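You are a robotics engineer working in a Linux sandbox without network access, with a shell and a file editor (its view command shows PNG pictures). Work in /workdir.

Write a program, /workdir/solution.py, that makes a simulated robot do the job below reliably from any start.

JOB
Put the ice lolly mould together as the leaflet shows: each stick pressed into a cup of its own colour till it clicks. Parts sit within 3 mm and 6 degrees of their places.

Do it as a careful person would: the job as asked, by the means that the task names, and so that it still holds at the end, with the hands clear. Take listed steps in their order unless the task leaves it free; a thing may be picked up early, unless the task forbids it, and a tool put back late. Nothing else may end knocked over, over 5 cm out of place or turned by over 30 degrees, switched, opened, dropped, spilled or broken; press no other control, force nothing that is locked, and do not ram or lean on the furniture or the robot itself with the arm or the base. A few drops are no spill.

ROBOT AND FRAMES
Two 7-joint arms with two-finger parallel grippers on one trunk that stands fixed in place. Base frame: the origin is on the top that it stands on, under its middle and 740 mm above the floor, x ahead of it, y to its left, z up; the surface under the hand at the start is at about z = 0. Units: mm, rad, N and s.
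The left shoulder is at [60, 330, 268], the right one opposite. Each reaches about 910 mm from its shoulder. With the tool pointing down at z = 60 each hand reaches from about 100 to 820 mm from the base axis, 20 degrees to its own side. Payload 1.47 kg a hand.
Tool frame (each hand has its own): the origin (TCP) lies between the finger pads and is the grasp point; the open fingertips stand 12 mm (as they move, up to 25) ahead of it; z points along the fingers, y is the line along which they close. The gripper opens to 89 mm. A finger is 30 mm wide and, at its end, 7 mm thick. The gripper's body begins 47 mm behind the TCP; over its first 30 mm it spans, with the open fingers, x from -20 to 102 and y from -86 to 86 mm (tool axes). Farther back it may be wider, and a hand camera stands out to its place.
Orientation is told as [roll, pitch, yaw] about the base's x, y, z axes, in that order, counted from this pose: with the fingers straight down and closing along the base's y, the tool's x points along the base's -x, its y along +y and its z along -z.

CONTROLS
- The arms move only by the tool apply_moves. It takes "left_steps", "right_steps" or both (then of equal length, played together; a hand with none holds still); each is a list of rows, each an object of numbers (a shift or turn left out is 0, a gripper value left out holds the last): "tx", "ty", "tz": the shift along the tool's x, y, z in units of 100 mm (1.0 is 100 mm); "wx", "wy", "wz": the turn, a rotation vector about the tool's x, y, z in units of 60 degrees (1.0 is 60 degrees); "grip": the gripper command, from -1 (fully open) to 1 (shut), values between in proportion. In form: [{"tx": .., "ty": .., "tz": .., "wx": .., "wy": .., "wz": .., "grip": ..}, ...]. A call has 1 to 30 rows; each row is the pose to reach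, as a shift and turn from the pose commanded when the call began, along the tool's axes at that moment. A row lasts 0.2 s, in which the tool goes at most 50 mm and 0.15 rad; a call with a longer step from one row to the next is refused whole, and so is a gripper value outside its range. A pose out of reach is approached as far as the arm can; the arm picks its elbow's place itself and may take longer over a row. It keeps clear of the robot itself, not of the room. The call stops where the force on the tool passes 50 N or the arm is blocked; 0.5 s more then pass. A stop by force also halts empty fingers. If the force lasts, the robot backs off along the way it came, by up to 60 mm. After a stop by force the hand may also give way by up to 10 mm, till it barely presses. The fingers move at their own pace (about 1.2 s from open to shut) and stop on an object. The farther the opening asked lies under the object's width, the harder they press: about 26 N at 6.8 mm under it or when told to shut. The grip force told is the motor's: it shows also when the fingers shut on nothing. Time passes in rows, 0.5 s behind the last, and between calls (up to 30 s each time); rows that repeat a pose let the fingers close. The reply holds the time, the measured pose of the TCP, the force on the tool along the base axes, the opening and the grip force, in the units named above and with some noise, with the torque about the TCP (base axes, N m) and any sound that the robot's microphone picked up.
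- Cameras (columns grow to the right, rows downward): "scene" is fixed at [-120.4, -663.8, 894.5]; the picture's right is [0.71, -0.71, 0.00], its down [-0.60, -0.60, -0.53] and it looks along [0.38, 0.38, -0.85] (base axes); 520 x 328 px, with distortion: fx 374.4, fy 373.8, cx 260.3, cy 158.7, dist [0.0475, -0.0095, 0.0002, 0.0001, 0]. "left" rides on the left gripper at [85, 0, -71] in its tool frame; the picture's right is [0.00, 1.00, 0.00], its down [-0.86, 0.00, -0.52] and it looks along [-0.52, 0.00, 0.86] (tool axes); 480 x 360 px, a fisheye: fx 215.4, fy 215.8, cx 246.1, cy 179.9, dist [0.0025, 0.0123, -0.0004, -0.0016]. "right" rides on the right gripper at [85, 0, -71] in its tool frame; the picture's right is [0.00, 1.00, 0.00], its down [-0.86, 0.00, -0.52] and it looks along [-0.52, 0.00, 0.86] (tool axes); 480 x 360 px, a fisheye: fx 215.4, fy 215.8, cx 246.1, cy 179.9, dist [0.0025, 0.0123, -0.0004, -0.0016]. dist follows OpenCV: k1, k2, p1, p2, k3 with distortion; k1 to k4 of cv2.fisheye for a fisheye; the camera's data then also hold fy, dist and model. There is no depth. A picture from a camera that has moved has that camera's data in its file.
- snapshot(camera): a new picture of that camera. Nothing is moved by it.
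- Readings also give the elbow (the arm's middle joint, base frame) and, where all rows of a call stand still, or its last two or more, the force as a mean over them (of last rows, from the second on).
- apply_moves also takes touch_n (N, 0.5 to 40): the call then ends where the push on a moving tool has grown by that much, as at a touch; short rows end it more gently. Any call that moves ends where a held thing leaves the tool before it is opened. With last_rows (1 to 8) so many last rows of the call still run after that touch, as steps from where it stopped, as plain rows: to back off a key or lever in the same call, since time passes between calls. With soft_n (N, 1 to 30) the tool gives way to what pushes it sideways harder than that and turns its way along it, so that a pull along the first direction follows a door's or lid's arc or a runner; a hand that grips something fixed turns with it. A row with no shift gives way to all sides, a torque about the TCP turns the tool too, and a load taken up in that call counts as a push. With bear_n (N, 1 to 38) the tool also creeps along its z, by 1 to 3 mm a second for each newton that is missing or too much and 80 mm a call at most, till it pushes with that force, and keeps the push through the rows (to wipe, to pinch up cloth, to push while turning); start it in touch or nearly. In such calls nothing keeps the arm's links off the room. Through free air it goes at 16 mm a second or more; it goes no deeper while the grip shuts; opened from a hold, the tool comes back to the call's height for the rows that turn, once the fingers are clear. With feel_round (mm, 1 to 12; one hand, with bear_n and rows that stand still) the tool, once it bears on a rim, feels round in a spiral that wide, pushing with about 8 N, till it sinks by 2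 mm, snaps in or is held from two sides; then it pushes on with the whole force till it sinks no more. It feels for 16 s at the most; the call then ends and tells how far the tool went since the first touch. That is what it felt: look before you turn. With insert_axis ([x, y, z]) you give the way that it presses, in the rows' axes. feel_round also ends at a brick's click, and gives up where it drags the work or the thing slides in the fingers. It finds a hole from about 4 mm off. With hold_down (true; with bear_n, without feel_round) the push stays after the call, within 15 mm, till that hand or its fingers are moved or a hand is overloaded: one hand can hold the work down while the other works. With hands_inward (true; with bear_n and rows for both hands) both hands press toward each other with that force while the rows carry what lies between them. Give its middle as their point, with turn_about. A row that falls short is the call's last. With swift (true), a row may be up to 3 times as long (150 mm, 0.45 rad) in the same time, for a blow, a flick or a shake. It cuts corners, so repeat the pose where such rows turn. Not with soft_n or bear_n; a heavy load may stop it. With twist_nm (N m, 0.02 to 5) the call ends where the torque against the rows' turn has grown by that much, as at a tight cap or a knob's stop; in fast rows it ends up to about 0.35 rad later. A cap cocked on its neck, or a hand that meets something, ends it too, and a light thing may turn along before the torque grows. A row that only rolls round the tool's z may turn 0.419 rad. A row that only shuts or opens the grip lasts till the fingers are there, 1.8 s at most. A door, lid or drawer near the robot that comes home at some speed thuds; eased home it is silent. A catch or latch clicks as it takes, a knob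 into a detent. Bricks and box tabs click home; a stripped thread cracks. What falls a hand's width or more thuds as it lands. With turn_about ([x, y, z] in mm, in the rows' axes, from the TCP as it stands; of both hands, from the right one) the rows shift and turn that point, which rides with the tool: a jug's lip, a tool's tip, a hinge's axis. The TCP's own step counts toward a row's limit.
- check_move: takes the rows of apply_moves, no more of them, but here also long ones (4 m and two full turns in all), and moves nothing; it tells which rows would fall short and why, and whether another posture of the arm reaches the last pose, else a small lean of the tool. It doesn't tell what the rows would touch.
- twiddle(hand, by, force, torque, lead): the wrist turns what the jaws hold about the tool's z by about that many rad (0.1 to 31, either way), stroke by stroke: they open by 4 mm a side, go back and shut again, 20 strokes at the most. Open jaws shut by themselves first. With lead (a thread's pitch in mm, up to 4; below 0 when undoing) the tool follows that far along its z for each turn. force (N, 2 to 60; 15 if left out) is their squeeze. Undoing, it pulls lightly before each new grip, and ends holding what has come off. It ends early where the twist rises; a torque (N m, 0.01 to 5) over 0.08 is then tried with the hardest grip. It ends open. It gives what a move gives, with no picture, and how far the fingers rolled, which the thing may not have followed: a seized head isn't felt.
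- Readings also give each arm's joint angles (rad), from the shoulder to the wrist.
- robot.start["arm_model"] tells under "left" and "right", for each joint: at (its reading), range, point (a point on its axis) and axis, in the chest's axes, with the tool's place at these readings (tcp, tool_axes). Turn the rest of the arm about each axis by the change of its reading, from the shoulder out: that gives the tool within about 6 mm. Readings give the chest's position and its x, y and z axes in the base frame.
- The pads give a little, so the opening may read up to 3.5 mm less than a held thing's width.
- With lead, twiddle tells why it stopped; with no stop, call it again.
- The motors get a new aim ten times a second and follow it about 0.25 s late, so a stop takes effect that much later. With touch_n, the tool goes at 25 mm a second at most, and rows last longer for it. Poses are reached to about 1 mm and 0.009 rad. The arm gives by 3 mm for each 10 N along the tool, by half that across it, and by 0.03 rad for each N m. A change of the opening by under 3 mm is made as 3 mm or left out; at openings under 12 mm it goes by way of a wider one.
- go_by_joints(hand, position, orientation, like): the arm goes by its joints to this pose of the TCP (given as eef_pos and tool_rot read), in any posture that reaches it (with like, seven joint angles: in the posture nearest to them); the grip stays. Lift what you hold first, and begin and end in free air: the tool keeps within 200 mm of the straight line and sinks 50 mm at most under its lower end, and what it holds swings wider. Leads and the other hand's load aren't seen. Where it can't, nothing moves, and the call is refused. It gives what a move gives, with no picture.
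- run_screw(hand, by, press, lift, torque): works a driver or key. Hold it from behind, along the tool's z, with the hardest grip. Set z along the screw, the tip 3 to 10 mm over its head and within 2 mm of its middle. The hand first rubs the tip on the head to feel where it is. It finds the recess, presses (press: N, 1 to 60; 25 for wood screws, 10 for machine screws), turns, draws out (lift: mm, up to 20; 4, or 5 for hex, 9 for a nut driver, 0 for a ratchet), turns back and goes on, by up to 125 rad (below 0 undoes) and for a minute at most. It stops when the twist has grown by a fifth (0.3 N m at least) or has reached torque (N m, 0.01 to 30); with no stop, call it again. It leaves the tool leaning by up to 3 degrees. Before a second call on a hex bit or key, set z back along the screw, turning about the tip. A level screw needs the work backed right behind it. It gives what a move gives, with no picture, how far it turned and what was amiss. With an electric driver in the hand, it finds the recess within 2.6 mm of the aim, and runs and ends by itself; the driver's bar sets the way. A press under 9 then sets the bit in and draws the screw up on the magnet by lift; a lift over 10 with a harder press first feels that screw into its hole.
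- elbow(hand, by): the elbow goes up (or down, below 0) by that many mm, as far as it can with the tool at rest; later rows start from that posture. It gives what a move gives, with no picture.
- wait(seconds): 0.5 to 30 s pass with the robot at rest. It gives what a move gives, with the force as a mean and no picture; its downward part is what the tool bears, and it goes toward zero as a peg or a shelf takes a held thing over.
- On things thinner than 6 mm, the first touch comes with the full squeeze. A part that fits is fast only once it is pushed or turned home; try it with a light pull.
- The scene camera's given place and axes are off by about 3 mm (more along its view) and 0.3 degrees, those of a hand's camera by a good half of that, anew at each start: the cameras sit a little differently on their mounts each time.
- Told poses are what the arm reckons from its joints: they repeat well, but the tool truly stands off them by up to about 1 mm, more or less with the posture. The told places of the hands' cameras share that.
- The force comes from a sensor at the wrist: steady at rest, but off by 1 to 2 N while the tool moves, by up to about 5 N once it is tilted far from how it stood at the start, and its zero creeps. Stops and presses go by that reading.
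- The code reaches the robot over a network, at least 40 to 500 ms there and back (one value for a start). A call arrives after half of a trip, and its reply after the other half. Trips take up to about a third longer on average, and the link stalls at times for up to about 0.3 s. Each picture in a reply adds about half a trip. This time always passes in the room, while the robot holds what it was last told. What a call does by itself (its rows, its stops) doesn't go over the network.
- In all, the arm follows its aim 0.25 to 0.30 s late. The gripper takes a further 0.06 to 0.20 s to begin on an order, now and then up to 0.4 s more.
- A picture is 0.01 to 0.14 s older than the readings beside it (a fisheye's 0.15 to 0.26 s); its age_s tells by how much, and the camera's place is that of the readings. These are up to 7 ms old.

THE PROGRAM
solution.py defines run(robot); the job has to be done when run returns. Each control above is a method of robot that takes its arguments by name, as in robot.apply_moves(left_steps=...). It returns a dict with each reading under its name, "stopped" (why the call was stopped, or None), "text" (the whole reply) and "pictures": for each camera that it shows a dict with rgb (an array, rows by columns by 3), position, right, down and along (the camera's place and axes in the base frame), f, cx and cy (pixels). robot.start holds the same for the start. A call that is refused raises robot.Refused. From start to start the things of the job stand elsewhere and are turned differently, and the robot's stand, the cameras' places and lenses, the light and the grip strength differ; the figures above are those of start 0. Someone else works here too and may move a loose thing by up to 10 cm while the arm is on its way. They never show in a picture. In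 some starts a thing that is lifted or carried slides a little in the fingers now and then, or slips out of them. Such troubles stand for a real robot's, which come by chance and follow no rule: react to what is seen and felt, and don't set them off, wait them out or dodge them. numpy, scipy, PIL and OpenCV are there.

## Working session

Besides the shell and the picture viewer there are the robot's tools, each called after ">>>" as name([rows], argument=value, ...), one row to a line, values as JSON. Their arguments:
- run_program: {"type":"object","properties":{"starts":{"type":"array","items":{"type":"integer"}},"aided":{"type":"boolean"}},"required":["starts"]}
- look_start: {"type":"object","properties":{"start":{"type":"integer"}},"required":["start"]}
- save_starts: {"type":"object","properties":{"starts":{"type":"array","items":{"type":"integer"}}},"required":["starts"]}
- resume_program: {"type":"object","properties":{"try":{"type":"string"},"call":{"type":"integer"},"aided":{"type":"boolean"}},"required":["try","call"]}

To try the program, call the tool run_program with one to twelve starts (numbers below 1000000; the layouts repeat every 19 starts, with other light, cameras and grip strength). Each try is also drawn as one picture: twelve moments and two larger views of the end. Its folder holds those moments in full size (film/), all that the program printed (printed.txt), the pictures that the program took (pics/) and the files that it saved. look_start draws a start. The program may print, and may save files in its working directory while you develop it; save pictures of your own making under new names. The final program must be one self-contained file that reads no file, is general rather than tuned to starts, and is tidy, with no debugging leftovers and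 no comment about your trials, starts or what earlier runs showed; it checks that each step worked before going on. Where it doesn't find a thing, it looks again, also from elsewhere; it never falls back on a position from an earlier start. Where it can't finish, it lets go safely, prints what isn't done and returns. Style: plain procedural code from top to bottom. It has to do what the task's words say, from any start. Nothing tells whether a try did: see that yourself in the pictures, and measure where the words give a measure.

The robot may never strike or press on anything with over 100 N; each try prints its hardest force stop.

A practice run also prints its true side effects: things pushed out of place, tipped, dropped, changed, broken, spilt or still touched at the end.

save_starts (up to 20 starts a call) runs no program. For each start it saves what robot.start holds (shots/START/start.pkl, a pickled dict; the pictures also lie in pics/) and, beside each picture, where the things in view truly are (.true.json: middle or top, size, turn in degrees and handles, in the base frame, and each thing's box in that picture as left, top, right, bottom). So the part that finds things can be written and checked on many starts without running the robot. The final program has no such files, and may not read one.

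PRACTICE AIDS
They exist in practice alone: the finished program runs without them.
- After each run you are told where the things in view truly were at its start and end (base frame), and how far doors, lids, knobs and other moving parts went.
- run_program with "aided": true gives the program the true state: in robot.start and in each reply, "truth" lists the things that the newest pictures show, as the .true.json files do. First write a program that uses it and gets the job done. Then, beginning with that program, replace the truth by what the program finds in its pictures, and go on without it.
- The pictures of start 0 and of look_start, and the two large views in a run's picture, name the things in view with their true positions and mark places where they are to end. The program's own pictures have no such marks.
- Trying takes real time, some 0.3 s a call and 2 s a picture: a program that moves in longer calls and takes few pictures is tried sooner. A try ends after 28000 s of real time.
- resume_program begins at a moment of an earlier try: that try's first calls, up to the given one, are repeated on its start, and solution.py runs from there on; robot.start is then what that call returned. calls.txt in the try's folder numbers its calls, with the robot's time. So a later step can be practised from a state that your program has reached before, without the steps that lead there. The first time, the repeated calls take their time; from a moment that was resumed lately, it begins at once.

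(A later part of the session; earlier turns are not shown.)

```bash
cd /workdir && sed -n 1,135p runs/012_start7/log.txt | sed -E 's/ +/ /g; s/hand would fall short//; s/\(1 is at the shoulder\)//; s/posture of the arm reaches the last pose//' | cut -c1-215
```

```text
 0.0 c0 survey 0
 24.4 c23 check: right : row 3, 4 (row 3: the arm would meet the robot's body; short by 12.0 mm and 0.035 rad; another )
 45.8 c34 check: right : row 1, 2, 3, 4, 5, 6 (row 1: joint 2, 7 at its end ; short by 17.0 mm and 0.0 rad; another )
 45.8 c35 check: right : row 16 (row 16: joint 7 at its end ; short by 7.0 mm and 1.431 rad; another )
 48.0 c37 go_by_joints ['right'] [410.0, -640.0, 300.0] like [-0.7, -0.0, 0.0, 1.9, 0.0, 1.3, 0.8] q [-0.6, -0.0, -0.1, 1.9, 0.0, 1.3, 0.8]
 66.0 c48 check_seats -> 0 P11 S0
 66.0 c48 survey -> rack [248.3, -237.7] y-3.0 ERR[0.3, 0.3] 0.0 stand [292.1, -468.5] y81.8 ERR[0.1, -0.5] -0.2 leaflet [438.0, -244.0] y-90.0 plan [1, 0, 2, 2, 0, 1] loose 12 unsure [(np.int64(0), [345.0, -760.0])
 66.0 c48 fill cup 0 green S1
 87.1 c54 check: right : row 4, 5, 6 (row 4: the arm would meet the robot's body; short by 8.0 mm and 0.122 rad; another )
 96.1 c58 look_closely -> right [234.0, 112.0, 45.0] views 2 P13 loose 12 gr-cup[234.0, 113.0, 46.0] t1 y94 sup0.91 sc1332 ERR[0.4, 0.3, 0.2] dt1 dy-1 S2
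 96.1 c58 pick_up right cost 2.6 w24 z[0.0, 0.0, -1.0] tip[0.0, 0.0, 61.0] spare 22 skew 0
 106.7 c64 close_on -> True gap 24.1 off [0.1, 0.2, -0.6]
 109.6 c67 see_held -> right gr-cup[234.0, 114.0, 136.0] t1 y94 sup0.93 sc49 ERR[0.2, 1.3, 0.9] dt1 dy0 w24 z[-0.0, -0.01, -1.0] tip[0.0, 0.2, 61.4] gap 24.1 P15 S3
 114.8 c70 see_held -> right gr-cup[190.0, -203.0, 112.0] t1 y-3 sup0.72 sc41 ERR[4.5, 20.3, 30.6] dt-46 dy0 w24 z[-0.02, -0.0, -1.0] tip[-1.4, -0.1, 66.9] gap 24.1 P16 S4
 114.8 c71 stop: stopped in row 1 (right hand): the held thing left the tool; the comma [([188.0, -202.1, 165.9], [-0.3, -0.2, -0.5])]
 119.2 c73 stop: stopped in row 6 (right hand): the force on the tool changed by as muc [([187.6, -201.6, 102.0], [-0.1, -0.2, 0.1])]
 121.0 c73 lower_cup -> True off [0.4, 0.6, 2.2] F [-0.1, -0.2, 0.1] rack [248.3, -237.6] y-3.1 ERR[0.3, 0.4] -0.1
 125.9 c76 fill -> seated
 125.9 c76 fill cup 1 orange S5
 137.1 c81 TRUTH MOVED lolly rack [248.0, -238.0, 30.0] -3.0 -> [250.0, -256.0, 30.0] 3.0
 139.4 c84 look_closely -> left [383.0, -66.0, 36.0] views 2 P18 loose 11 or-cup[382.0, -65.0, 34.0] t3 y145 sup0.74 sc1699 ERR[-1.5, 0.6, -4.2] dt3 dy1 S6
 139.4 c84 pick_up left cost 1.5 w24 z[0.0, 0.0, -1.0] tip[-6.0, 0.0, 61.0] spare 22 skew 0
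 153.5 c91 close_on -> True gap 24.1 off [0.0, -0.1, 0.3]
 156.4 c94 see_held -> left or-cup[382.0, -66.0, 125.0] t2 y145 sup0.84 sc36 ERR[-0.1, 0.4, -1.9] dt1 dy-0 w24 z[0.04, 0.0, -1.0] tip[-6.2, -0.1, 60.1] gap 24.1 P20 S7
 159.8 c97 see_held -> left or-cup[247.0, -222.0, 116.0] t0 y-178 sup0.72 sc36 ERR[-0.8, 0.8, -2.0] dt-1 dy-0 w24 z[0.04, 0.0, -1.0] tip[-6.2, -0.1, 60.1] gap 24.1 P21 S8
 164.3 c100 stop: stopped in row 6 (left hand): the force on the tool changed by as much [([255.8, -223.9, 90.5], [0.3, -0.2, 0.6])]
 166.5 c100 lower_cup -> True off [0.4, -0.6, -2.4] F [0.3, -0.2, 0.6] rack [249.7, -255.8] y2.5 ERR[-0.3, 0.2] -0.5
 171.0 c103 fill -> seated
 171.0 c103 fill cup 2 purple S9
 178.7 c109 look_closely -> left [245.0, -31.0, 45.0] views 2 P23 loose 10 pu-cup[246.0, -30.0, 44.0] t3 y95 sup0.93 sc899 ERR[1.0, 0.5, -2.2] dt3 dy-0 S10
 178.7 c109 pick_up left cost 0.3 w24 z[0.0, 0.0, -1.0] tip[0.0, 0.0, 61.0] spare 22 skew 0
 189.2 c115 close_on -> True gap 24.1 off [0.1, 0.2, -0.8]
 192.1 c118 see_held -> left pu-cup[246.0, -32.0, 135.0] t2 y94 sup0.88 sc47 ERR[-0.3, -0.7, 0.4] dt2 dy-1 w24 z[0.01, -0.01, -1.0] tip[0.5, 0.1, 60.6] gap 24.1 P25 S11
 197.8 c121 see_held -> left pu-cup[311.0, -222.0, 115.0] t0 y3 sup0.66 sc35 ERR[-0.0, -0.7, -0.5] dt-1 dy-0 w24 z[0.01, -0.01, -1.0] tip[0.5, 0.1, 60.6] gap 24.1 P26 S12
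 202.2 c124 stop: stopped in row 6 (left hand): the force on the tool changed by as much [([309.4, -221.3, 93.9], [0.3, -0.2, 0.4])]
 204.2 c124 lower_cup -> True off [-0.6, -0.2, 0.5] F [0.3, -0.2, 0.4] rack [249.2, -255.9] y2.4 ERR[-0.8, 0.1] -0.6
 208.6 c127 fill -> seated
 208.6 c127 fill cup 3 purple S13
 223.1 c135 look_closely -> right [314.0, 119.0, 46.0] views 2 P28 loose 9 pu-cup[314.0, 119.0, 46.0] t2 y94 sup0.85 sc1076 ERR[-0.3, -0.1, -0.2] dt2 dy-1 S14
 223.1 c135 pick_up right cost 4.5 w24 z[0.0, 0.0, -1.0] tip[0.0, 0.0, 61.0] spare 22 skew 0
 233.8 c141 close_on -> True gap 24.1 off [-0.1, -0.6, 0.7]
 236.9 c144 see_held -> right pu-cup[314.0, 119.0, 136.0] t1 y94 sup0.92 sc47 ERR[-0.3, 0.2, -0.2] dt0 dy0 w24 z[-0.01, -0.01, -1.0] tip[-0.3, 0.1, 60.3] gap 24.1 P30 S15
 236.9 c145 check: right : row 8 (row 8: the arm would meet the robot's body; short by 51.0 mm and 0.0 rad; another )
 236.9 c146 check: right : row 11, 12, 13, 14, 15 (row 11: the arm would meet the robot's body; short by 24.0 mm and 0.262 rad; another )
 239.1 c148 REFUSED go_by_joints it found no way there; nothing moved
 240.2 c150 REFUSED go_by_joints it found no way there; nothing moved
 240.2 c150 travel -> FAILED right [189.0, -290.0, 163.0] z[-0.01, -0.01, -1.0]
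 240.2 c151 see_held -> right pu-cup[314.0, 119.0, 252.0] t1 y94 sup0.91 sc44 ERR[0.2, -0.0, 0.4] dt0 dy0 w24 z[-0.01, -0.01, -1.0] tip[-0.3, 0.1, 60.3] gap 24.1 P31 S16
 240.2 c151 seat_held -> OUT OF REACH
 240.2 c151 hand_over w41 z[0.0, 1.0, -0.0] tip[0.0, 8.0, 31.0] S17
 240.2 c153 stop: stopped in row 7 (right hand): the held thing left the tool; the comma thud [([307.0, 80.6, 276.9], [0.1, 0.1, -0.1])]
 244.6 c153 travel -> FAILED right [300.0, 35.0, 249.0] z[0.0, 0.71, -0.71]
 244.6 c154 see_held -> NOTHING HELD S18
 244.6 c154 hand_over -> FAILED
 244.6 c154 fill -> DROPPED
 244.6 c154 survey 1
 272.1 c176 check_seats -> 3 P38 S19
 272.1 c176 survey -> rack [249.8, -255.7] y2.3 ERR[-0.2, 0.3] -0.7 stand [292.0, -467.8] y82.1 ERR[-0.0, 0.2] 0.1 leaflet [438.0, -244.0] y-90.0 plan [1, 0, 2, 2, 0, 1] loose 10 unsure [] mounts [[-0.3, 2.2, -2.1],
 272.1 c176 fill cup 4 orange S20
 288.0 c182 look_closely -> right [206.0, 34.0, 43.0] views 2 P40 loose 10 or-cup[206.0, 34.0, 43.0] t1 y76 sup0.64 sc1256 ERR[-0.7, 0.1, -2.7] dt1 dy-0 S21
 288.0 c182 pick_up right cost 2.2 w24 z[0.0, 0.0, -1.0] tip[0.0, 0.0, 61.0] spare 22 skew 0
 299.1 c188 close_on -> True gap 24.1 off [0.7, -0.1, 0.1]
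 302.2 c191 see_held -> right or-cup[207.0, 35.0, 135.0] t1 y76 sup0.91 sc47 ERR[0.0, 0.4, 0.5] dt1 dy-0 w24 z[0.0, -0.0, -1.0] tip[-0.1, 0.0, 59.8] gap 24.1 P42 S22
 302.2 c192 check: right : row 6, 8 (row 6: the arm would meet the robot's body; short by 22.0 mm and 0.122 rad; another )
 302.2 c193 check: right : row 11, 12, 13, 14 (row 11: joint 3, 7 at its end ; short by 6.0 mm and 0.105 rad; another )
 304.2 c195 REFUSED go_by_joints it found no way there; nothing moved
 305.4 c197 REFUSED go_by_joints it found no way there; nothing moved
 306.6 c199 REFUSED go_by_joints it found no way there; nothing moved
 306.6 c199 travel -> FAILED right [251.0, -288.0, 163.0] z[-0.0, -0.0, -1.0]
 306.6 c200 see_held -> right or-cup[208.0, 34.0, 253.0] t1 y76 sup0.95 sc48 ERR[0.5, 0.4, -0.3] dt1 dy-0 w24 z[0.0, -0.0, -1.0] tip[-0.1, 0.0, 59.8] gap 24.1 P43 S23
 306.6 c200 seat_held -> OUT OF REACH
 306.6 c201 check: right : row 6 (row 6: the arm would meet the robot's body; short by 35.0 mm and 0.0 rad; another )
 306.6 c202 check: right : row 11, 12, 13, 14, 15 (row 11: joint 2, 7 at its end ; short by 16.0 mm and 0.227 rad; another )
 308.6 c204 REFUSED go_by_joints it found no way there; nothing moved
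 309.8 c206 REFUSED go_by_joints it found no way there; nothing moved
 311.0 c208 REFUSED go_by_joints it found no way there; nothing moved
 311.0 c208 travel -> FAILED right [251.0, -288.0, 163.0] z[0.0, 0.0, -1.0]
 311.0 c209 see_held -> right or-cup[208.0, 35.0, 253.0] t1 y76 sup0.96 sc48 ERR[0.1, 0.4, -0.6] dt1 dy-0 w24 z[0.0, -0.0, -1.0] tip[-0.1, 0.0, 59.8] gap 24.1 P44 S24
 311.0 c209 seat_held -> OUT OF REACH
 311.0 c209 hand_over w41 z[0.0, 1.0, -0.0] tip[0.0, 8.0, 31.0] S25
 311.0 c211 stop: stopped in row 4 (right hand): the held thing left the tool; the comma thud [([220.8, 34.4, 292.3], [-0.4, -0.4, -0.1])]
 316.0 c211 travel -> FAILED right [300.0, 36.0, 249.0] z[-0.0, 0.71, -0.71]
 316.0 c212 see_held -> NOTHING HELD S26
 316.0 c212 hand_over -> FAILED
 316.0 c212 fill -> DROPPED
 316.0 c212 survey 2
 344.3 c234 check_seats -> 3 P51 S27
 344.3 c234 survey -> rack [249.7, -256.1] y2.5 ERR[-0.3, -0.1] -0.5 stand [291.6, -468.4] y82.3 ERR[-0.4, -0.4] 0.3 leaflet [438.0, -244.0] y-90.0 plan [1, 0, 2, 2, 0, 1] loose 10 unsure [(np.int64(0), [20.0, -30.0
 344.3 c234 fill cup 5 green S28
 362.4 c242 look_closely -> left [314.0, -45.0, 45.0] views 2 P53 loose 10 gr-cup[314.0, -46.0, 45.0] t0 y106 sup0.80 sc1073 ERR[-1.3, -0.9, -0.7] dt0 dy1 S29
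 362.4 c242 pick_up left cost 0.4 w24 z[0.0, 0.0, -1.0] tip[0.0, 0.0, 61.0] spare 22 skew 0
 374.5 c248 close_on -> True gap 24.1 off [0.7, 0.6, -0.4]
 377.4 c251 see_held -> left gr-cup[315.0, -46.0, 136.0] t1 y106 sup0.89 sc46 ERR[0.5, -1.0, 1.1] dt0 dy0 w24 z[0.01, 0.0, -1.0] tip[-1.2, 0.1, 60.3] gap 24.1 P55 S30
 382.1 c254 see_held -> left gr-cup[312.0, -284.0, 115.0] t0 y-178 sup0.87 sc38 ERR[1.2, -0.0, 1.1] dt-1 dy0 w24 z[0.01, 0.0, -1.0] tip[-1.2, 0.1, 60.3] gap 24.1 P56 S31
 386.8 c257 stop: stopped in row 6 (left hand): the force on the tool changed by as much [([315.0, -284.6, 94.2], [0.3, -0.3, 1.1])]
 388.7 c257 lower_cup -> True off [0.4, 0.0, 1.1] F [0.3, -0.3, 1.1] rack [249.9, -255.6] y2.7 ERR[-0.1, 0.4] -0.3
 392.4 c260 fill -> seated
 392.4 c260 fill cup 3 purple S32
 401.7 c266 look_closely -> left [307.0, 200.0, 19.0] views 2 P58 loose 9 pu-cup[303.0, 200.0, 22.0] t81 y94 sup0.89 sc1771 ERR[0.2, 0.5, -1.5] dt0 dy9 S33
 401.7 c266 fill -> BLOCKED
 401.7 c266 fill cup 4 orange S34
 408.2 c269 check: right : row 6, 7, 8 (row 6: the arm would meet the robot's body; short by 158.0 mm and 0.157 rad; another )
 408.2 c270 check: right : row 12, 13 (row 12: joint 3, 7 at its end ; short by 5.0 mm and 0.035 rad; another )
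 410.5 c272 go_by_joints ['right'] [26.0, -126.0, 300.0] like [2.2, -1.1, -0.4, 2.9, -0.3, 1.3, -2.4] q [2.2, -1.0, -0.3, 2.6, -0.2, 1.6, -2.4]
 421.6 c278 look_closely -> right [12.0, -148.0, 12.0] views 2 P60 loose 9 or-cup[12.0, -147.0, 14.0] t84 y121 sup0.88 sc2634 ERR[0.0, 1.3, 0.3] dt2 dy-1 S35
 421.6 c278 pick_up right cost 13.4 w41 z[0.0, -1.0, 0.0] tip[0.0, -5.0, 31.0] spare 22 skew 0
 432.8 c284 close_on -> True gap 42.0 off [-0.2, 0.2, 0.7]
 435.8 c287 see_held -> right or-cup[10.0, -149.0, 101.0] t96 y121 sup0.59 sc42 ERR[-1.6, -0.6, -3.1] dt14 dy-1 w41 z[0.01, -0.97, 0.23] tip[-0.0, -3.1, 34.4] gap 42.0 P62 S36
 435.8 c287 hand_over w24 z[-0.26, 0.0, -0.97] tip[0.0, 0.0, 65.0] S37
 435.8 c288 check: right : row 4, 5, 6, 7, 8, 9 (row 4: the arm would meet the robot's body; short by 43.0 mm and 0.349 rad; another )
 448.3 c292 check: left : row 5, 6, 7, 8 (row 5: the arm would meet the robot's body; short by 15.0 mm and 0.087 rad; another )
 457.9 c298 see_held -> right or-cup[245.0, -83.0, 214.0] t29 y-138 sup0.69 sc44 ERR[1.4, -0.7, -1.4] dt5 dy3 w41 z[-0.03, -1.0, 0.09] tip[-0.1, -7.0, 33.4] gap 42.0 P64 S38
 464.2 c302 close_on -> True gap 25.2 off [0.5, -0.0, 0.1]
 470.7 c307 see_held -> left or-cup[245.0, -82.0, 213.0] t29 y-138 sup0.62 sc29 ERR[1.7, -1.2, -0.2] dt4 dy1 w24 z[0.26, 0.0, -0.97] tip[0.0, 0.0, 65.0] gap 24.9 P65 S39
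 474.4 c310 see_held -> left or-cup[253.0, -288.0, 117.0] t1 y-178 sup0.70 sc28 ERR[0.6, -1.6, -1.1] dt-3 dy-0 w24 z[0.25, -0.01, -0.97] tip[0.9, 0.6, 64.3] gap 24.9 P66 S40
 476.0 c312 stop: stopped in row 6 (left hand): the force on the tool changed by as much [([256.2, -289.3, 146.6], [0.5, 0.0, 1.0])]
 477.9 c312 lower_cup -> False off [-0.3, -0.7, 50.2] F [0.5, 0.0, 1.0] rack [249.7, -256.1] y2.5 ERR[-0.3, -0.1] -0.5
 479.2 c314 see_held -> left or-cup[251.0, -288.0, 115.0] t0 y-178 sup0.78 sc31 ERR[0.3, -1.9, -0.7] dt-5 dy-1 w24 z[0.25, -0.01, -0.97] tip[0.9, 0.6, 64.3] gap 24.9 P67 S41
 481.1 c316 stop: stopped in row 7 (left hand): the force on the tool changed by as much [([256.0, -288.9, 146.5], [-0.1, -0.2, 1.1])]
 483.1 c316 lower_cup -> False off [-0.4, -0.2, 50.1] F [-0.1, -0.2, 1.1] rack [249.6, -256.1] y2.5 ERR[-0.4, -0.1] -0.5
 484.4 c318 see_held -> left or-cup[251.0, -288.0, 115.0] t0 y-177 sup0.76 sc31 ERR[1.0, -1.2, -0.7] dt-4 dy-0 w24 z[0.25, -0.01, -0.97] tip[0.9, 0.6, 64.3] gap 24.9 P68 S42
 486.2 c320 stop: stopped in row 7 (left hand): the force on the tool changed by as much [([257.7, -288.8, 146.4], [0.0, -0.3, 1.0])]
 488.2 c320 lower_cup -> False off [-2.1, -0.4, 50.0] F [0.0, -0.3, 1.0] rack [249.6, -256.0] y2.4 ERR[-0.4, 0.0] -0.6
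 489.6 c322 see_held -> left or-cup[252.0, -288.0, 116.0] t0 y-178 sup0.76 sc30 ERR[0.4, -2.0, -1.4] dt-4 dy-1 w24 z[0.25, -0.01, -0.97] tip[0.9, 0.6, 64.3] gap 24.9 P69 S43
 491.1 c324 stop: stopped in row 6 (left hand): the force on the tool changed by as much [([256.5, -287.6, 146.6], [-0.3, -0.1, 1.2])]
 493.1 c324 lower_cup -> False off [0.1, 0.8, 50.2] F [-0.3, -0.1, 1.2] rack [249.6, -255.9] y2.4 ERR[-0.4, 0.1] -0.6
 494.5 c325 seat_held -> STUCK
 494.5 c325 put_down PUT DOWN
 498.1 c328 stop: stopped in row 15 (left hand): the force on the tool changed by as muc [([200.2, -0.2, 98.5], [-1.1, -0.4, 1.2])]
 506.4 c331 put_down -> [200. 0. 0.]
 506.4 c331 fill -> DROPPED
 506.4 c331 survey 3
 530.1 c351 check_seats -> 4 P75 S44
 530.1 c351 survey -> rack [249.8, -256.4] y2.4 ERR[-0.2, -0.4] -0.6 stand [291.8, -468.6] y82.2 ERR[-0.2, -0.6] 0.2 leaflet [438.0, -244.0] y-90.0 plan [1, 0, 2, 2, 0, 1] loose 9 unsure [(np.int64(0), [265.0, -390.
 530.1 c351 fill cup 3 purple S45
```

```bash
cd /workdir; ls; wc -l src/*.py dev/*.py; cat mk.sh; nproc; ls runs | tail -20
```

```text
dev
mk.sh
pics
runs
shots
solution.py
src
src_v1
start0
truths.py
v
   143 src/a_head.py
   432 src/b_vision.py
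   300 src/c_motion.py
   526 src/d_job.py
    42 dev/base.py
    20 dev/bik.py
    34 dev/cam.py
    41 dev/colstat.py
    20 dev/e1.py
    75 dev/e2.py
    42 dev/e3.py
    35 dev/e4.py
    23 dev/e5.py
    33 dev/e6.py
    11 dev/ed.py
    31 dev/kin.py
     9 dev/lg.py
    56 dev/lib.py
    10 dev/mont.py
     6 dev/t1.py
    25 dev/t10.py
    11 dev/t11.py
    12 dev/t12.py
     9 dev/t13.py
    14 dev/t14.py
    13 dev/t15.py
    22 dev/t16.py
    10 dev/t17.py
    18 dev/t18.py
    18 dev/t2.py
    10 dev/t3.py
    24 dev/t4.py
    15 dev/t5.py
    18 dev/t6.py
    13 dev/t7.py
    31 dev/t8.py
    15 dev/t9.py
    16 dev/t_ik.py
    98 dev/wrap.py
  2281 total
#!/bin/bash
cd /workdir
if [ "$1" = final ]; then cat src/[a-d]_*.py > solution.py; else cat src/[a-d]_*.py dev/wrap.py > solution.py; fi
python -c "import ast;ast.parse(open('solution.py').read())" && wc -l solution.py
2
006_start0
007_start12
007_start13
007_start16
007_start17
007_start18
007_start2
007_start4
007_start5
007_start8
007_start9
008_start1
008_start2
009_start7
010_start2
011_start2
012_start10
012_start16
012_start2
012_start7
```

```bash
cd /workdir; cat src/a_head.py src/c_motion.py
```

```text
"""Puts the ice lolly mould together: cups into the rack as the leaflet shows, then the sticks into the cups.

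Lengths are in mm and angles in rad. A pose is a 4 x 4 matrix in the base frame.
"""
import cv2
import numpy as np
from scipy.spatial.transform import Rotation

COLOURS = ('orange', 'green', 'purple')
HANDS = ('left', 'right')
X, Y, Z = np.eye(3)
FULL_GAP = 88.9
WORK_AREA = ((20, 600), (-760, 400))
GLARE = 0.45  # the mark of a pixel that glare has left only a tint of its colour


# ---------------------------------------------------------------- poses

def unit(v):
    return v / np.maximum(np.linalg.norm(v, axis=-1, keepdims=True), 1e-9)


def shift(x=0.0, y=0.0, z=0.0):
    pose = np.eye(4)
    pose[:3, 3] = x, y, z
    return pose


def turn(axis, angle=1.0):
    pose = np.eye(4)
    pose[:3, :3] = Rotation.from_rotvec(np.asarray(axis, float) * angle).as_matrix()
    return pose


def carry(pose, points):
    return np.asarray(points, float) @ pose[:3, :3].T + pose[:3, 3]


def inverse(pose):
    return np.linalg.inv(pose)


def angle_between(a, b):
    return float(np.arccos(np.clip((np.sum(a[:3, :3] * b[:3, :3]) - 1) / 2, -1, 1)))


def ramp(value, low, high):
    return np.clip((value - low) / (high - low), 0, 1)


DOWN = turn(Y, np.pi)


# ---------------------------------------------------------------- shapes

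def piece(radius, *levels):
    """Corners of a convex piece through rounded rectangles, each given as height, length and width."""
    corners = []
    for z, long, wide in levels:
        for quarter, (sx, sy) in enumerate(((1, 1), (-1, 1), (-1, -1), (1, -1))):
            for a in np.pi / 2 * (quarter + np.array([0, 0.5, 1])):
                corners.append((sx * (long / 2 - radius) + radius * np.cos(a),
                                sy * (wide / 2 - radius) + radius * np.sin(a), z))
    return np.array(corners + corners[-12:] * (3 - len(levels)))


def lattice(low, high, step):
    """Points on the faces of a box."""
    lines = [np.linspace(a, b, int(np.ceil((b - a) / step)) + 1) for a, b in zip(low, high)]
    points = np.stack(np.meshgrid(*lines), -1).reshape(-1, 3)
    return points[((points == low) | (points == high)).any(1)]


def rectangle(x, y, z, long, wide, corner, sign, step):
    """Points on the straight sides of a level rectangle, with the way out of the material at each."""
    rows = []
    for side in (1, -1):
        for t in np.linspace(corner - long / 2, long / 2 - corner, int(long / step) + 1):
            rows.append((x + t, y + side * wide / 2, z, 0, side * sign, 0))
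        for t in np.linspace(corner - wide / 2, wide / 2 - corner, int(wide / step) + 1):
            rows.append((x + side * long / 2, y + t, z, side * sign, 0, 0))
    return rows


# A part's origin is the middle of its lower end, x its long side, z up when it is in place.
PIECES = {
    'cup': np.array([piece(6, (0, 32, 16), (52, 42, 24)), piece(7, (52, 50, 32), (55, 50, 32)),
                     piece(6, (55, 42, 24), (75, 42, 24))]),
    'stick': np.array([piece(1, (0, 7, 2.5), (5, 11, 3), (44, 11, 3)), piece(5, (44, 32, 14), (50, 38, 20)),
                       piece(6, (50, 48, 30), (53, 48, 30)), piece(2.5, (53, 17, 8), (66, 24.5, 8), (85, 22, 6.5))]),
}
HEIGHT = {'cup': 75.0, 'stick': 85.0}
SEAT = {'cup': 8.0, 'stick': 33.0}
# The ways a part can rest: the axis it has fallen about, its tilt in degrees and the height of its middle.
RESTS = {
    'cup': ((X, 0, 42), (X, 82, 16), (Y, 81, 24)),
    'stick': ((X, 0, 54), (X, 111, 22), (X, 74, 16), (Y, 68, 25), (Y, 113, 31)),
}
HOLES = [(x, y) for y in (32, -32) for x in (-62, 0, 62)]
RACK_EDGES = np.array(rectangle(0, 0, 60, 200, 124, 4, 1, 5)
                      + [row for x, y in HOLES for row in rectangle(x, y, 60, 43, 25, 6, -1, 5)])
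STAND_EDGES = np.array([row for y in (40, -40) for row in rectangle(0, y, 56, 200, 22, 2, 1, 5)]
                       + [row for y in (40, -40) for x in (-72, 0, 72) for row in rectangle(x, y, 56, 12, 5.5, 1, -1, 4)]
                       + rectangle(0, 0, 8, 220, 150, 12, 1, 8))
BOXES = {
    'rack': [((-100, -62, 0), (100, 62, 60))],
    'stand': [((-100, 29, 0), (100, 51, 56)), ((-100, -51, 0), (100, -29, 56)), ((-110, -75, 0), (110, 75, 8))],
    'leaflet': [((-210, 0, -4), (210, 306, 0))],
}
FIXTURE_SKIN = {name: np.vstack([lattice(low, high, step) for low, high in BOXES[name]])
                for name, step in (('rack', 6), ('stand', 5), ('leaflet', 12))}


def tip_reach(gap):
    """How far the fingertips stand ahead of the TCP."""
    return 55 * np.cos(np.arcsin((35.465 - (FULL_GAP - gap) / 2) / 55)) - 30.04


def gripper_boxes(inner, outer):
    """The gripper's half on the tool's +y side as boxes, with the room that a finger sweeps between two openings."""
    tip = tip_reach(inner)
    boxes = [((-width, inner / 2, tip - far), (width, min(outer / 2 + thick, 86), tip - near))
             for width, near, far, thick in ((16, 0, 8, 7), (16, 8, 20, 10), (16, 20, 42, 13), (16, 42, 56, 25), (11, 56, 90, 52))]
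    return np.array(boxes + [((-24, -53, -90), (33, 53, -45)), ((-50, -50, -230), (50, 50, -90)),
                             ((33, -18, -125), (103, 18, -58))], float)


def skin(pieces):
    """Points on the sides of convex pieces."""
    rings = pieces.reshape(-1, 3, 12, 3)
    share = np.linspace(0, 1, 16)[:, None, None, None, None]
    rings = rings + share * (np.roll(rings, 1, 2) - rings)
    points = (rings[:, :, :2] + share[..., None] * (rings[:, :, 1:] - rings[:, :, :2])).reshape(-1, 3)
    return points[np.unique((points / (4, 3, 3)).round(), axis=0, return_index=True)[1]]


SKIN = {kind: np.vstack([skin(pieces), pieces.reshape(-1, 3)]) for kind, pieces in PIECES.items()}


def middle(part):
    return carry(part['pose'], Z * HEIGHT[part['kind']] / 2)


# ---------------------------------------------------------------- the arms

def forward(arm, joints):
    """Tool places and axes, and the joints' points and axes, for rows of joint angles."""
    axes, place = np.tile(np.eye(3), (len(joints), 1, 1)), np.tile(arm['chest'], (len(joints), 1))
    points, hinges = [], []
    for i in range(7):
        hinge, point = unit(np.array(arm['axis'][i])), np.array(arm['point'][i])
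        points.append(axes @ point + place)
        hinges.append(axes @ hinge)
        cross, angle = np.cross(np.eye(3), hinge), (joints[:, i] - arm['at'][i])[:, None, None]
        axes = axes @ (np.eye(3) + np.sin(angle) * cross + (1 - np.cos(angle)) * (cross @ cross))
        place = points[-1] - axes @ point
    return axes @ arm['tcp'] + place, axes @ np.array(arm['tool_axes']).T, np.stack(points, 1), np.stack(hinges, 1)


def postures(arm, goals):
    """Joint angles for each goal from several first guesses, and how awkward each is (infinite if it fails)."""
    guesses = [(0, 0, 0, 1.7, 0, 1.4, roll) for roll in (-2, 0, 2)]
    guesses += [(0, -0.2, 0, elbow, side * twist, bend, roll) for side in (1, -1) for roll in (-1.5, 1.5)
                for elbow, twist, bend in ((2.0, 1.2, 0.7), (2.8, 2.7, -0.5))]
    low, high = np.array(arm['range']).T
    joints = np.tile(np.array(guesses, float), (len(goals), 1))
    goals = np.repeat(goals, len(guesses), 0)
    outward = goals[:, :3, 3] - arm['shoulder']
    joints[:, 0] = arm['axis'][0][2] * np.arctan2(outward[:, 1], outward[:, 0])
    for step in range(45):
        places, axes, points, hinges = forward(arm, joints)
        turns = Rotation.from_matrix(goals[:, :3, :3] @ axes.transpose(0, 2, 1)).as_rotvec()
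        errors = np.c_[(goals[:, :3, 3] - places) / 300, turns][..., None]
        effect = np.concatenate([np.cross(hinges, places[:, None] - points) / 300, hinges], 2).transpose(0, 2, 1)
        ease = 0.25 * (np.exp((low - joints) / 0.2) - np.exp((joints - high) / 0.2))[..., None] * (step < 37)
        inner = effect @ effect.transpose(0, 2, 1) + 0.001 * np.eye(6)
        change = (ease + effect.transpose(0, 2, 1) @ np.linalg.solve(inner, errors - effect @ ease))[..., 0]
        joints = np.clip(joints + change / np.maximum(1, 2 * np.abs(change).max(1, keepdims=True)), low + 0.04, high - 0.04)
    costs = 3 * np.exp(-np.minimum(joints - low, high - joints) / 0.15).sum(1) + np.exp((0.75 - joints[:, 3]) / 0.15)
    costs += 1.5 * ramp(joints[:, 5], 0.6, 0) + 0.2 * joints[:, 2] ** 2 + 0.05 * joints[:, 4] ** 2
    sound = (np.abs(errors).max((1, 2)) < 0.004) & (points[:, 3, 2] > 380) & (points[:, 5, 2] > 170)
    return joints.reshape(-1, len(guesses), 7), np.where(sound, costs, np.inf).reshape(-1, len(guesses))


def strain(job, hand, goals):
    """How awkward each goal is for an arm at best, with what it has met there before."""
    costs = np.full(len(goals), np.inf)
    wrists = goals[:, :3, 3] - 150 * goals[:, :3, 2]
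    own, others = (wrists - job['arms'][one]['shoulder'] for one in (hand, other(hand)))
    own_room, others_room = (np.hypot(way[:, 0], way[:, 1]) for way in (own, others))
    near = (np.linalg.norm(own, axis=1) < 790) & (own_room > 125) & (others_room > 185)
    if near.any():
        costs[near] = postures(job['arms'][hand], goals[near])[1].min(1)
    for pose, penalty in job['shunned'][hand]:
        alike = np.sum(goals[:, :3, :3] * pose[:3, :3], (1, 2)) > 1 + 2 * np.cos(0.35)
        costs += penalty * alike * (np.linalg.norm(goals[:, :3, 3] - pose[:3, 3], axis=1) < 25)
    return costs + 2 * ramp(own_room, 165, 125) + 9 * ramp(others_room, 235, 185)


def other(hand):
    return HANDS[1 - HANDS.index(hand)]


def tool(job, hand):
    pose = shift(*job['reply'][hand + '_eef_pos'])
    pose[:3, :3] = Rotation.from_euler('xyz', job['reply'][hand + '_tool_rot']).as_matrix()
    return pose @ DOWN


def gap(job, hand):
    return job['reply'][hand + '_finger_gap']


def grip_value(opening):
    return float(np.clip(1 - 2 * opening / FULL_GAP, -1, 1))


def between(start, goal, step, angle, spin=0):
    """Poses from one to another in steps; spin adds whole turns about the vertical."""
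    twist = Rotation.from_matrix(goal[:3, :3] @ start[:3, :3].T).as_rotvec()
    way = goal[:3, 3] - start[:3, 3]
    count = int(max(np.linalg.norm(way) / step, np.linalg.norm(twist + 2 * np.pi * spin * Z) / angle)) + 1
    poses = []
    for share in np.arange(1, count + 1) / count:
        pose = turn(Z, 2 * np.pi * spin * share) @ turn(twist, share) @ start
        pose[:3, 3] = start[:3, 3] + share * way
        poses.append(pose)
    return poses


def rows_for(start, poses):
    rows, last = [], np.zeros(3)
    for pose in poses:
        pose = inverse(start) @ pose
        twist = Rotation.from_matrix(pose[:3, :3]).as_rotvec()
        last = min((twist, twist - 2 * np.pi * unit(twist)), key=lambda vector: np.linalg.norm(vector - last))
        rows.append(dict(zip(('tx', 'ty', 'tz', 'wx', 'wy', 'wz'), np.r_[pose[:3, 3] / 100, last * 3 / np.pi].tolist())))
    return rows


def in_reach(job, hand, waypoints):
    return 'every row is in reach' in job['robot'].check_move(**{hand + '_steps': rows_for(tool(job, hand), waypoints)})


def is_at(job, hand, goal):
    now = tool(job, hand)
    return np.linalg.norm(now[:3, 3] - goal[:3, 3]) < 6 and angle_between(now, goal) < 0.06


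def move(job, hand, waypoints, step=45, opening=None, **options):
    """Moves through waypoints in straight lines and tells whether the hand got there."""
    start = tool(job, hand)
    poses = [pose for a, b in zip([start] + waypoints, waypoints) for pose in between(a, b, step, 0.14)]
    for first in range(0, len(poses), 21):
        rows = rows_for(poses[first - 1] if first else start, poses[first:first + 21])
        if opening is not None:
            rows = [dict(row, grip=grip_value(opening)) for row in rows]
        job['reply'] = job['robot'].apply_moves(**{hand + '_steps': rows}, **options)
        if job['reply']['stopped'] or not is_at(job, hand, poses[first + len(rows) - 1]):
            return False
    return True


def set_gap(job, hand, opening):
    job['reply'] = job['robot'].apply_moves(**{hand + '_steps': [dict(grip=grip_value(opening))]})


def raised(pose, height):
    return shift(z=max(0.0, height - pose[2, 3])) @ pose


def travel(job, hand, goal, then=(), opening=None):
    """Goes up, over the things and down to a goal, in a posture from which the poses in 'then' can be reached too."""
    arm, then = job['arms'][hand], list(then)
    start = tool(job, hand)
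    height = 235 if job['held'] and job['held']['hand'] == hand else 175
    up, over = raised(start, height), raised(goal, height)
    yaw = Rotation.from_matrix(goal[:3, :3] @ start[:3, :3].T).as_rotvec()[2]
    room = min(230, *(np.linalg.norm((pose[:3, 3] - arm['shoulder'])[:2]) for pose in (up, over)))
    for spin in (0, -np.sign(yaw)):
        crossing = between(up, over, 88, 0.41, spin)
        for pose in crossing[:-1]:
            outward = (pose[:3, 3] - arm['shoulder'])[:2]
            pose[:2, 3] += unit(outward) * max(0.0, room - np.linalg.norm(outward))
        way = [up] * int(up[2, 3] > start[2, 3]) + crossing + [goal] * int(over[2, 3] > goal[2, 3])
        if in_reach(job, hand, way + then):
            return move(job, hand, way, opening=opening)
    joints, costs = postures(arm, np.array(([goal] + then)[-1:]))
    tried = []
    for like in joints[0][np.argsort(costs[0])[:np.isfinite(costs).sum()]]:
        if len(tried) == 3 or any(np.abs(like - other).max() < 1 for other in tried):
            continue
        tried.append(like)
        move(job, hand, [raised(tool(job, hand), 300)], opening=opening)
        over = raised(goal, 300)
        try:
            job['reply'] = job['robot'].go_by_joints(
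                hand=hand, position=over[:3, 3].tolist(), like=like.tolist(),
                orientation=Rotation.from_matrix((over @ DOWN)[:3, :3]).as_euler('xyz').tolist())
        except job['robot'].Refused:
            continue
        if job['reply']['stopped']:
            return False
        if in_reach(job, hand, [goal] + then):
            return move(job, hand, [goal], opening=opening)
    return False


def park(job, hand):
    """Takes a hand out of the other's way."""
    now = tool(job, hand)
    place = np.array([250, 470, 280] if hand == 'left' else [410, -640, 290])
    if np.linalg.norm(now[:3, 3] - place) > 30:
        goals = np.array([shift(*place) @ turn(Z, yaw) @ DOWN for yaw in np.radians(np.arange(0, 360, 30))])
        costs = strain(job, hand, goals) + [0.3 * angle_between(now, goal) for goal in goals]
        any(travel(job, hand, goals[i]) for i in np.argsort(costs)[:3])


# ---------------------------------------------------------------- room for the gripper

def obstacles(job, centre, leave_out=None):
    """Points on all that a gripper must not meet round a place: dense nearby and sparse farther off."""
    clouds = [carry(pose, FIXTURE_SKIN[name]) for name, pose in job['fixtures'].items()]
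    clouds += [carry(part['pose'], SKIN[part['kind']]) for part in job['loose'] + seated(job) if part is not leave_out]
    clouds += [job['trunk'], job['clutter']]
    points = np.vstack(clouds)
    distance = np.linalg.norm((points - centre)[:, :2], axis=1)
    return points[(distance < 75) | ((distance < 300) & (np.arange(len(points)) % 5 == 0))]


def point_room(pose, boxes, points):
    """The least distance of points from the gripper."""
    local = carry(inverse(pose), points).T
    local[1] = np.abs(local[1])
    local = local[:, (local[1] < 120) & (np.abs(local[0] - 25) < 110) & (local[2] < 60)]
    return np.maximum(boxes[:, 0, :, None] - local, local - boxes[:, 1, :, None]).max(1).min(initial=30.0)


def clearance(pose, boxes, points):
    """The least distance of points, and of the table, from the gripper."""
    rise = np.array([pose[2, 0], -abs(pose[2, 1]), pose[2, 2]])
    return min(point_room(pose, boxes, points), pose[2, 3] + (boxes * rise).min(1).sum(1).min())


# The ways to hold a part: closing axis, the place pinched, its width, how far the fingertips pass it, and a cost.
HOLDS = {
    'cup': ((Y, (0, 0, 65), 24, (4, 0), 0.0), (X, (0, 0, 65), 42, (4, 0), 1.0),
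            (X, (0, 0, 31), 41, (8, 5), 0.5), (Y, (0, 0, 31), 23, (10, 5), 0.5)),
    'stick': ((Y, (0, 0, 72), 8, (15, 10, 4), 0.0), (X, (0, 0, 72), 24.5, (10, 4), 2.0),
              (X, (0, 0, 21), 11, (9, 5), 0.7), (Y, (0, 0, 21), 3, (10, 5), 1.0),
              (X, (0, 0, 51.5), 48, (9, 4), 0.3), (Y, (0, 0, 51.5), 30, (12, 5), 0.3),
              (Z, (0, 7, 48.5), 9, (2,), 1.5), (Z, (0, -7, 48.5), 9, (2,), 1.5),
              (Z, (16, 0, 48.5), 9, (3,), 1.5), (Z, (-16, 0, 48.5), 9, (3,), 1.5)),
}


def list_grasps(kind):
    """All grasps of a part, as poses of the tool in the part's frame, in which the fingers meet only the place meant."""
    grasps = []
    for closing, place, width, depths, cost in HOLDS[kind]:
        for angle in range(0, 360, 15):
            ahead = turn(closing, np.radians(angle))[:3, :3] @ (Y if closing is Z else Z)
            if closing is Z and ahead @ unit(np.array(place) * (1, 1, 0)) > -0.99:
                continue
            for depth in depths:
                for aside in (0, 6, -6):
                    pose = shift(*place)
                    pose[:3, :3] = np.array([np.cross(closing, ahead), closing, ahead]).T
                    pose = pose @ shift(aside, 0, depth - tip_reach(width))
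                    for twin in (pose, pose @ turn(Z, np.pi)):
                        fingers = gripper_boxes(width + 1.5, width + 24)
                        if point_room(twin, fingers, SKIN[kind]) > 0.4:
                            grasps.append(dict(pose=twin, width=width,
                                               cost=cost + 0.4 * depths.index(depth) + 0.6 * (aside != 0)))
    return grasps


def room_for(grasp, part_pose, spare, points):
    """The gripper's clearance in a grasp when it opens by so much more than the part's width."""
    boxes = gripper_boxes(grasp['width'], grasp['width'] + spare)
    boxes[:, 0, 1] = -90
    return clearance(part_pose @ grasp['pose'], boxes, points)


def crowding(room):
    return np.inf if room < 1 else 3 * np.exp(-room / 3)


def seat_pose(job, kind, hole):
    return job['fixtures']['rack'] @ shift(*HOLES[hole], SEAT[kind])


def seated(job):
    return [dict(kind=kind, colour=job['plan'][hole], pose=seat_pose(job, kind, hole)) for kind, hole in job['done']]


def free_grasps(job, part, skews):
    """The grasps for which there is room round a loose part. A skewed one turns the part as the fingers shut."""
    points = obstacles(job, middle(part), part)
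    free = []
    for index, grasp in enumerate(job['grasps'][part['kind']]):
        pose = part['pose'] @ grasp['pose']
        tip, lean = shift(*carry(pose, tip_reach(grasp['width']) * Z)), np.arccos(np.clip(-pose[2, 2], -1, 1))
        for skew in skews if lean < 0.85 else ():
            aim = dict(grasp, pose=inverse(part['pose']) @ tip @ turn(Z, skew) @ inverse(tip) @ pose)
            options = []
            for spare, extra in ((22, 0), (14, 0.5), (9, 1.5)):
                room = room_for(aim, part['pose'], spare, points)
                if skew and room > 1:
                    fingers = gripper_boxes(grasp['width'] + spare, grasp['width'] + spare)
                    room = min(room, point_room(aim['pose'], fingers, SKIN[part['kind']]))
                options.append((crowding(room) + extra + grasp['cost'] + 2 * lean + 5 * abs(skew), spare))
            cost, spare = min(options)
            if np.isfinite(cost):
                free.append(dict(cost=cost, index=index, grasp=grasp, aim=aim['pose'], spare=spare, part=part))
    return sorted(free, key=lambda way: way['cost'])


def ways_to_seat(job, hand, grasps, kind, hole):
    """For each grasp, the cost of seating the part so, and the half turn about its axis that goes with it."""
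    seat = seat_pose(job, kind, hole)
    points = obstacles(job, seat[:3, 3])
    costs = np.full((len(grasps), 2), np.inf)
    flips = (np.eye(4), turn(Z, np.pi))
    for i, grasp in enumerate(grasps):
        lean = np.arccos(np.clip(-grasp['pose'][2, 2], -1, 1))
        if lean < 0.7:
            costs[i] = [crowding(room_for(grasp, seat @ flip, 12, points)) + 3 * lean + 25 * max(0, lean - 0.2) for flip in flips]
    places = np.argwhere(np.isfinite(costs))
    if len(places):
        goals = np.array([seat @ flips[j] @ grasps[i]['pose'] for i, j in places])
        costs[np.isfinite(costs)] += np.maximum(strain(job, hand, goals), strain(job, hand, shift(z=130) @ goals))
    return costs, flips


def fit_together(giver, taker):
    """The clearance between two grippers that hold the same part."""
    points = np.vstack([lattice(low, high, 6 if i < 4 else 16)
                        for i, (low, high) in enumerate(gripper_boxes(giver['width'], giver['width'] + 12))])
    points = carry(giver['pose'], np.vstack([points, points * (1, -1, 1)]))
    return np.array([point_room(grasp['pose'], gripper_boxes(grasp['width'], grasp['width'] + 18), points) for grasp in taker])
```

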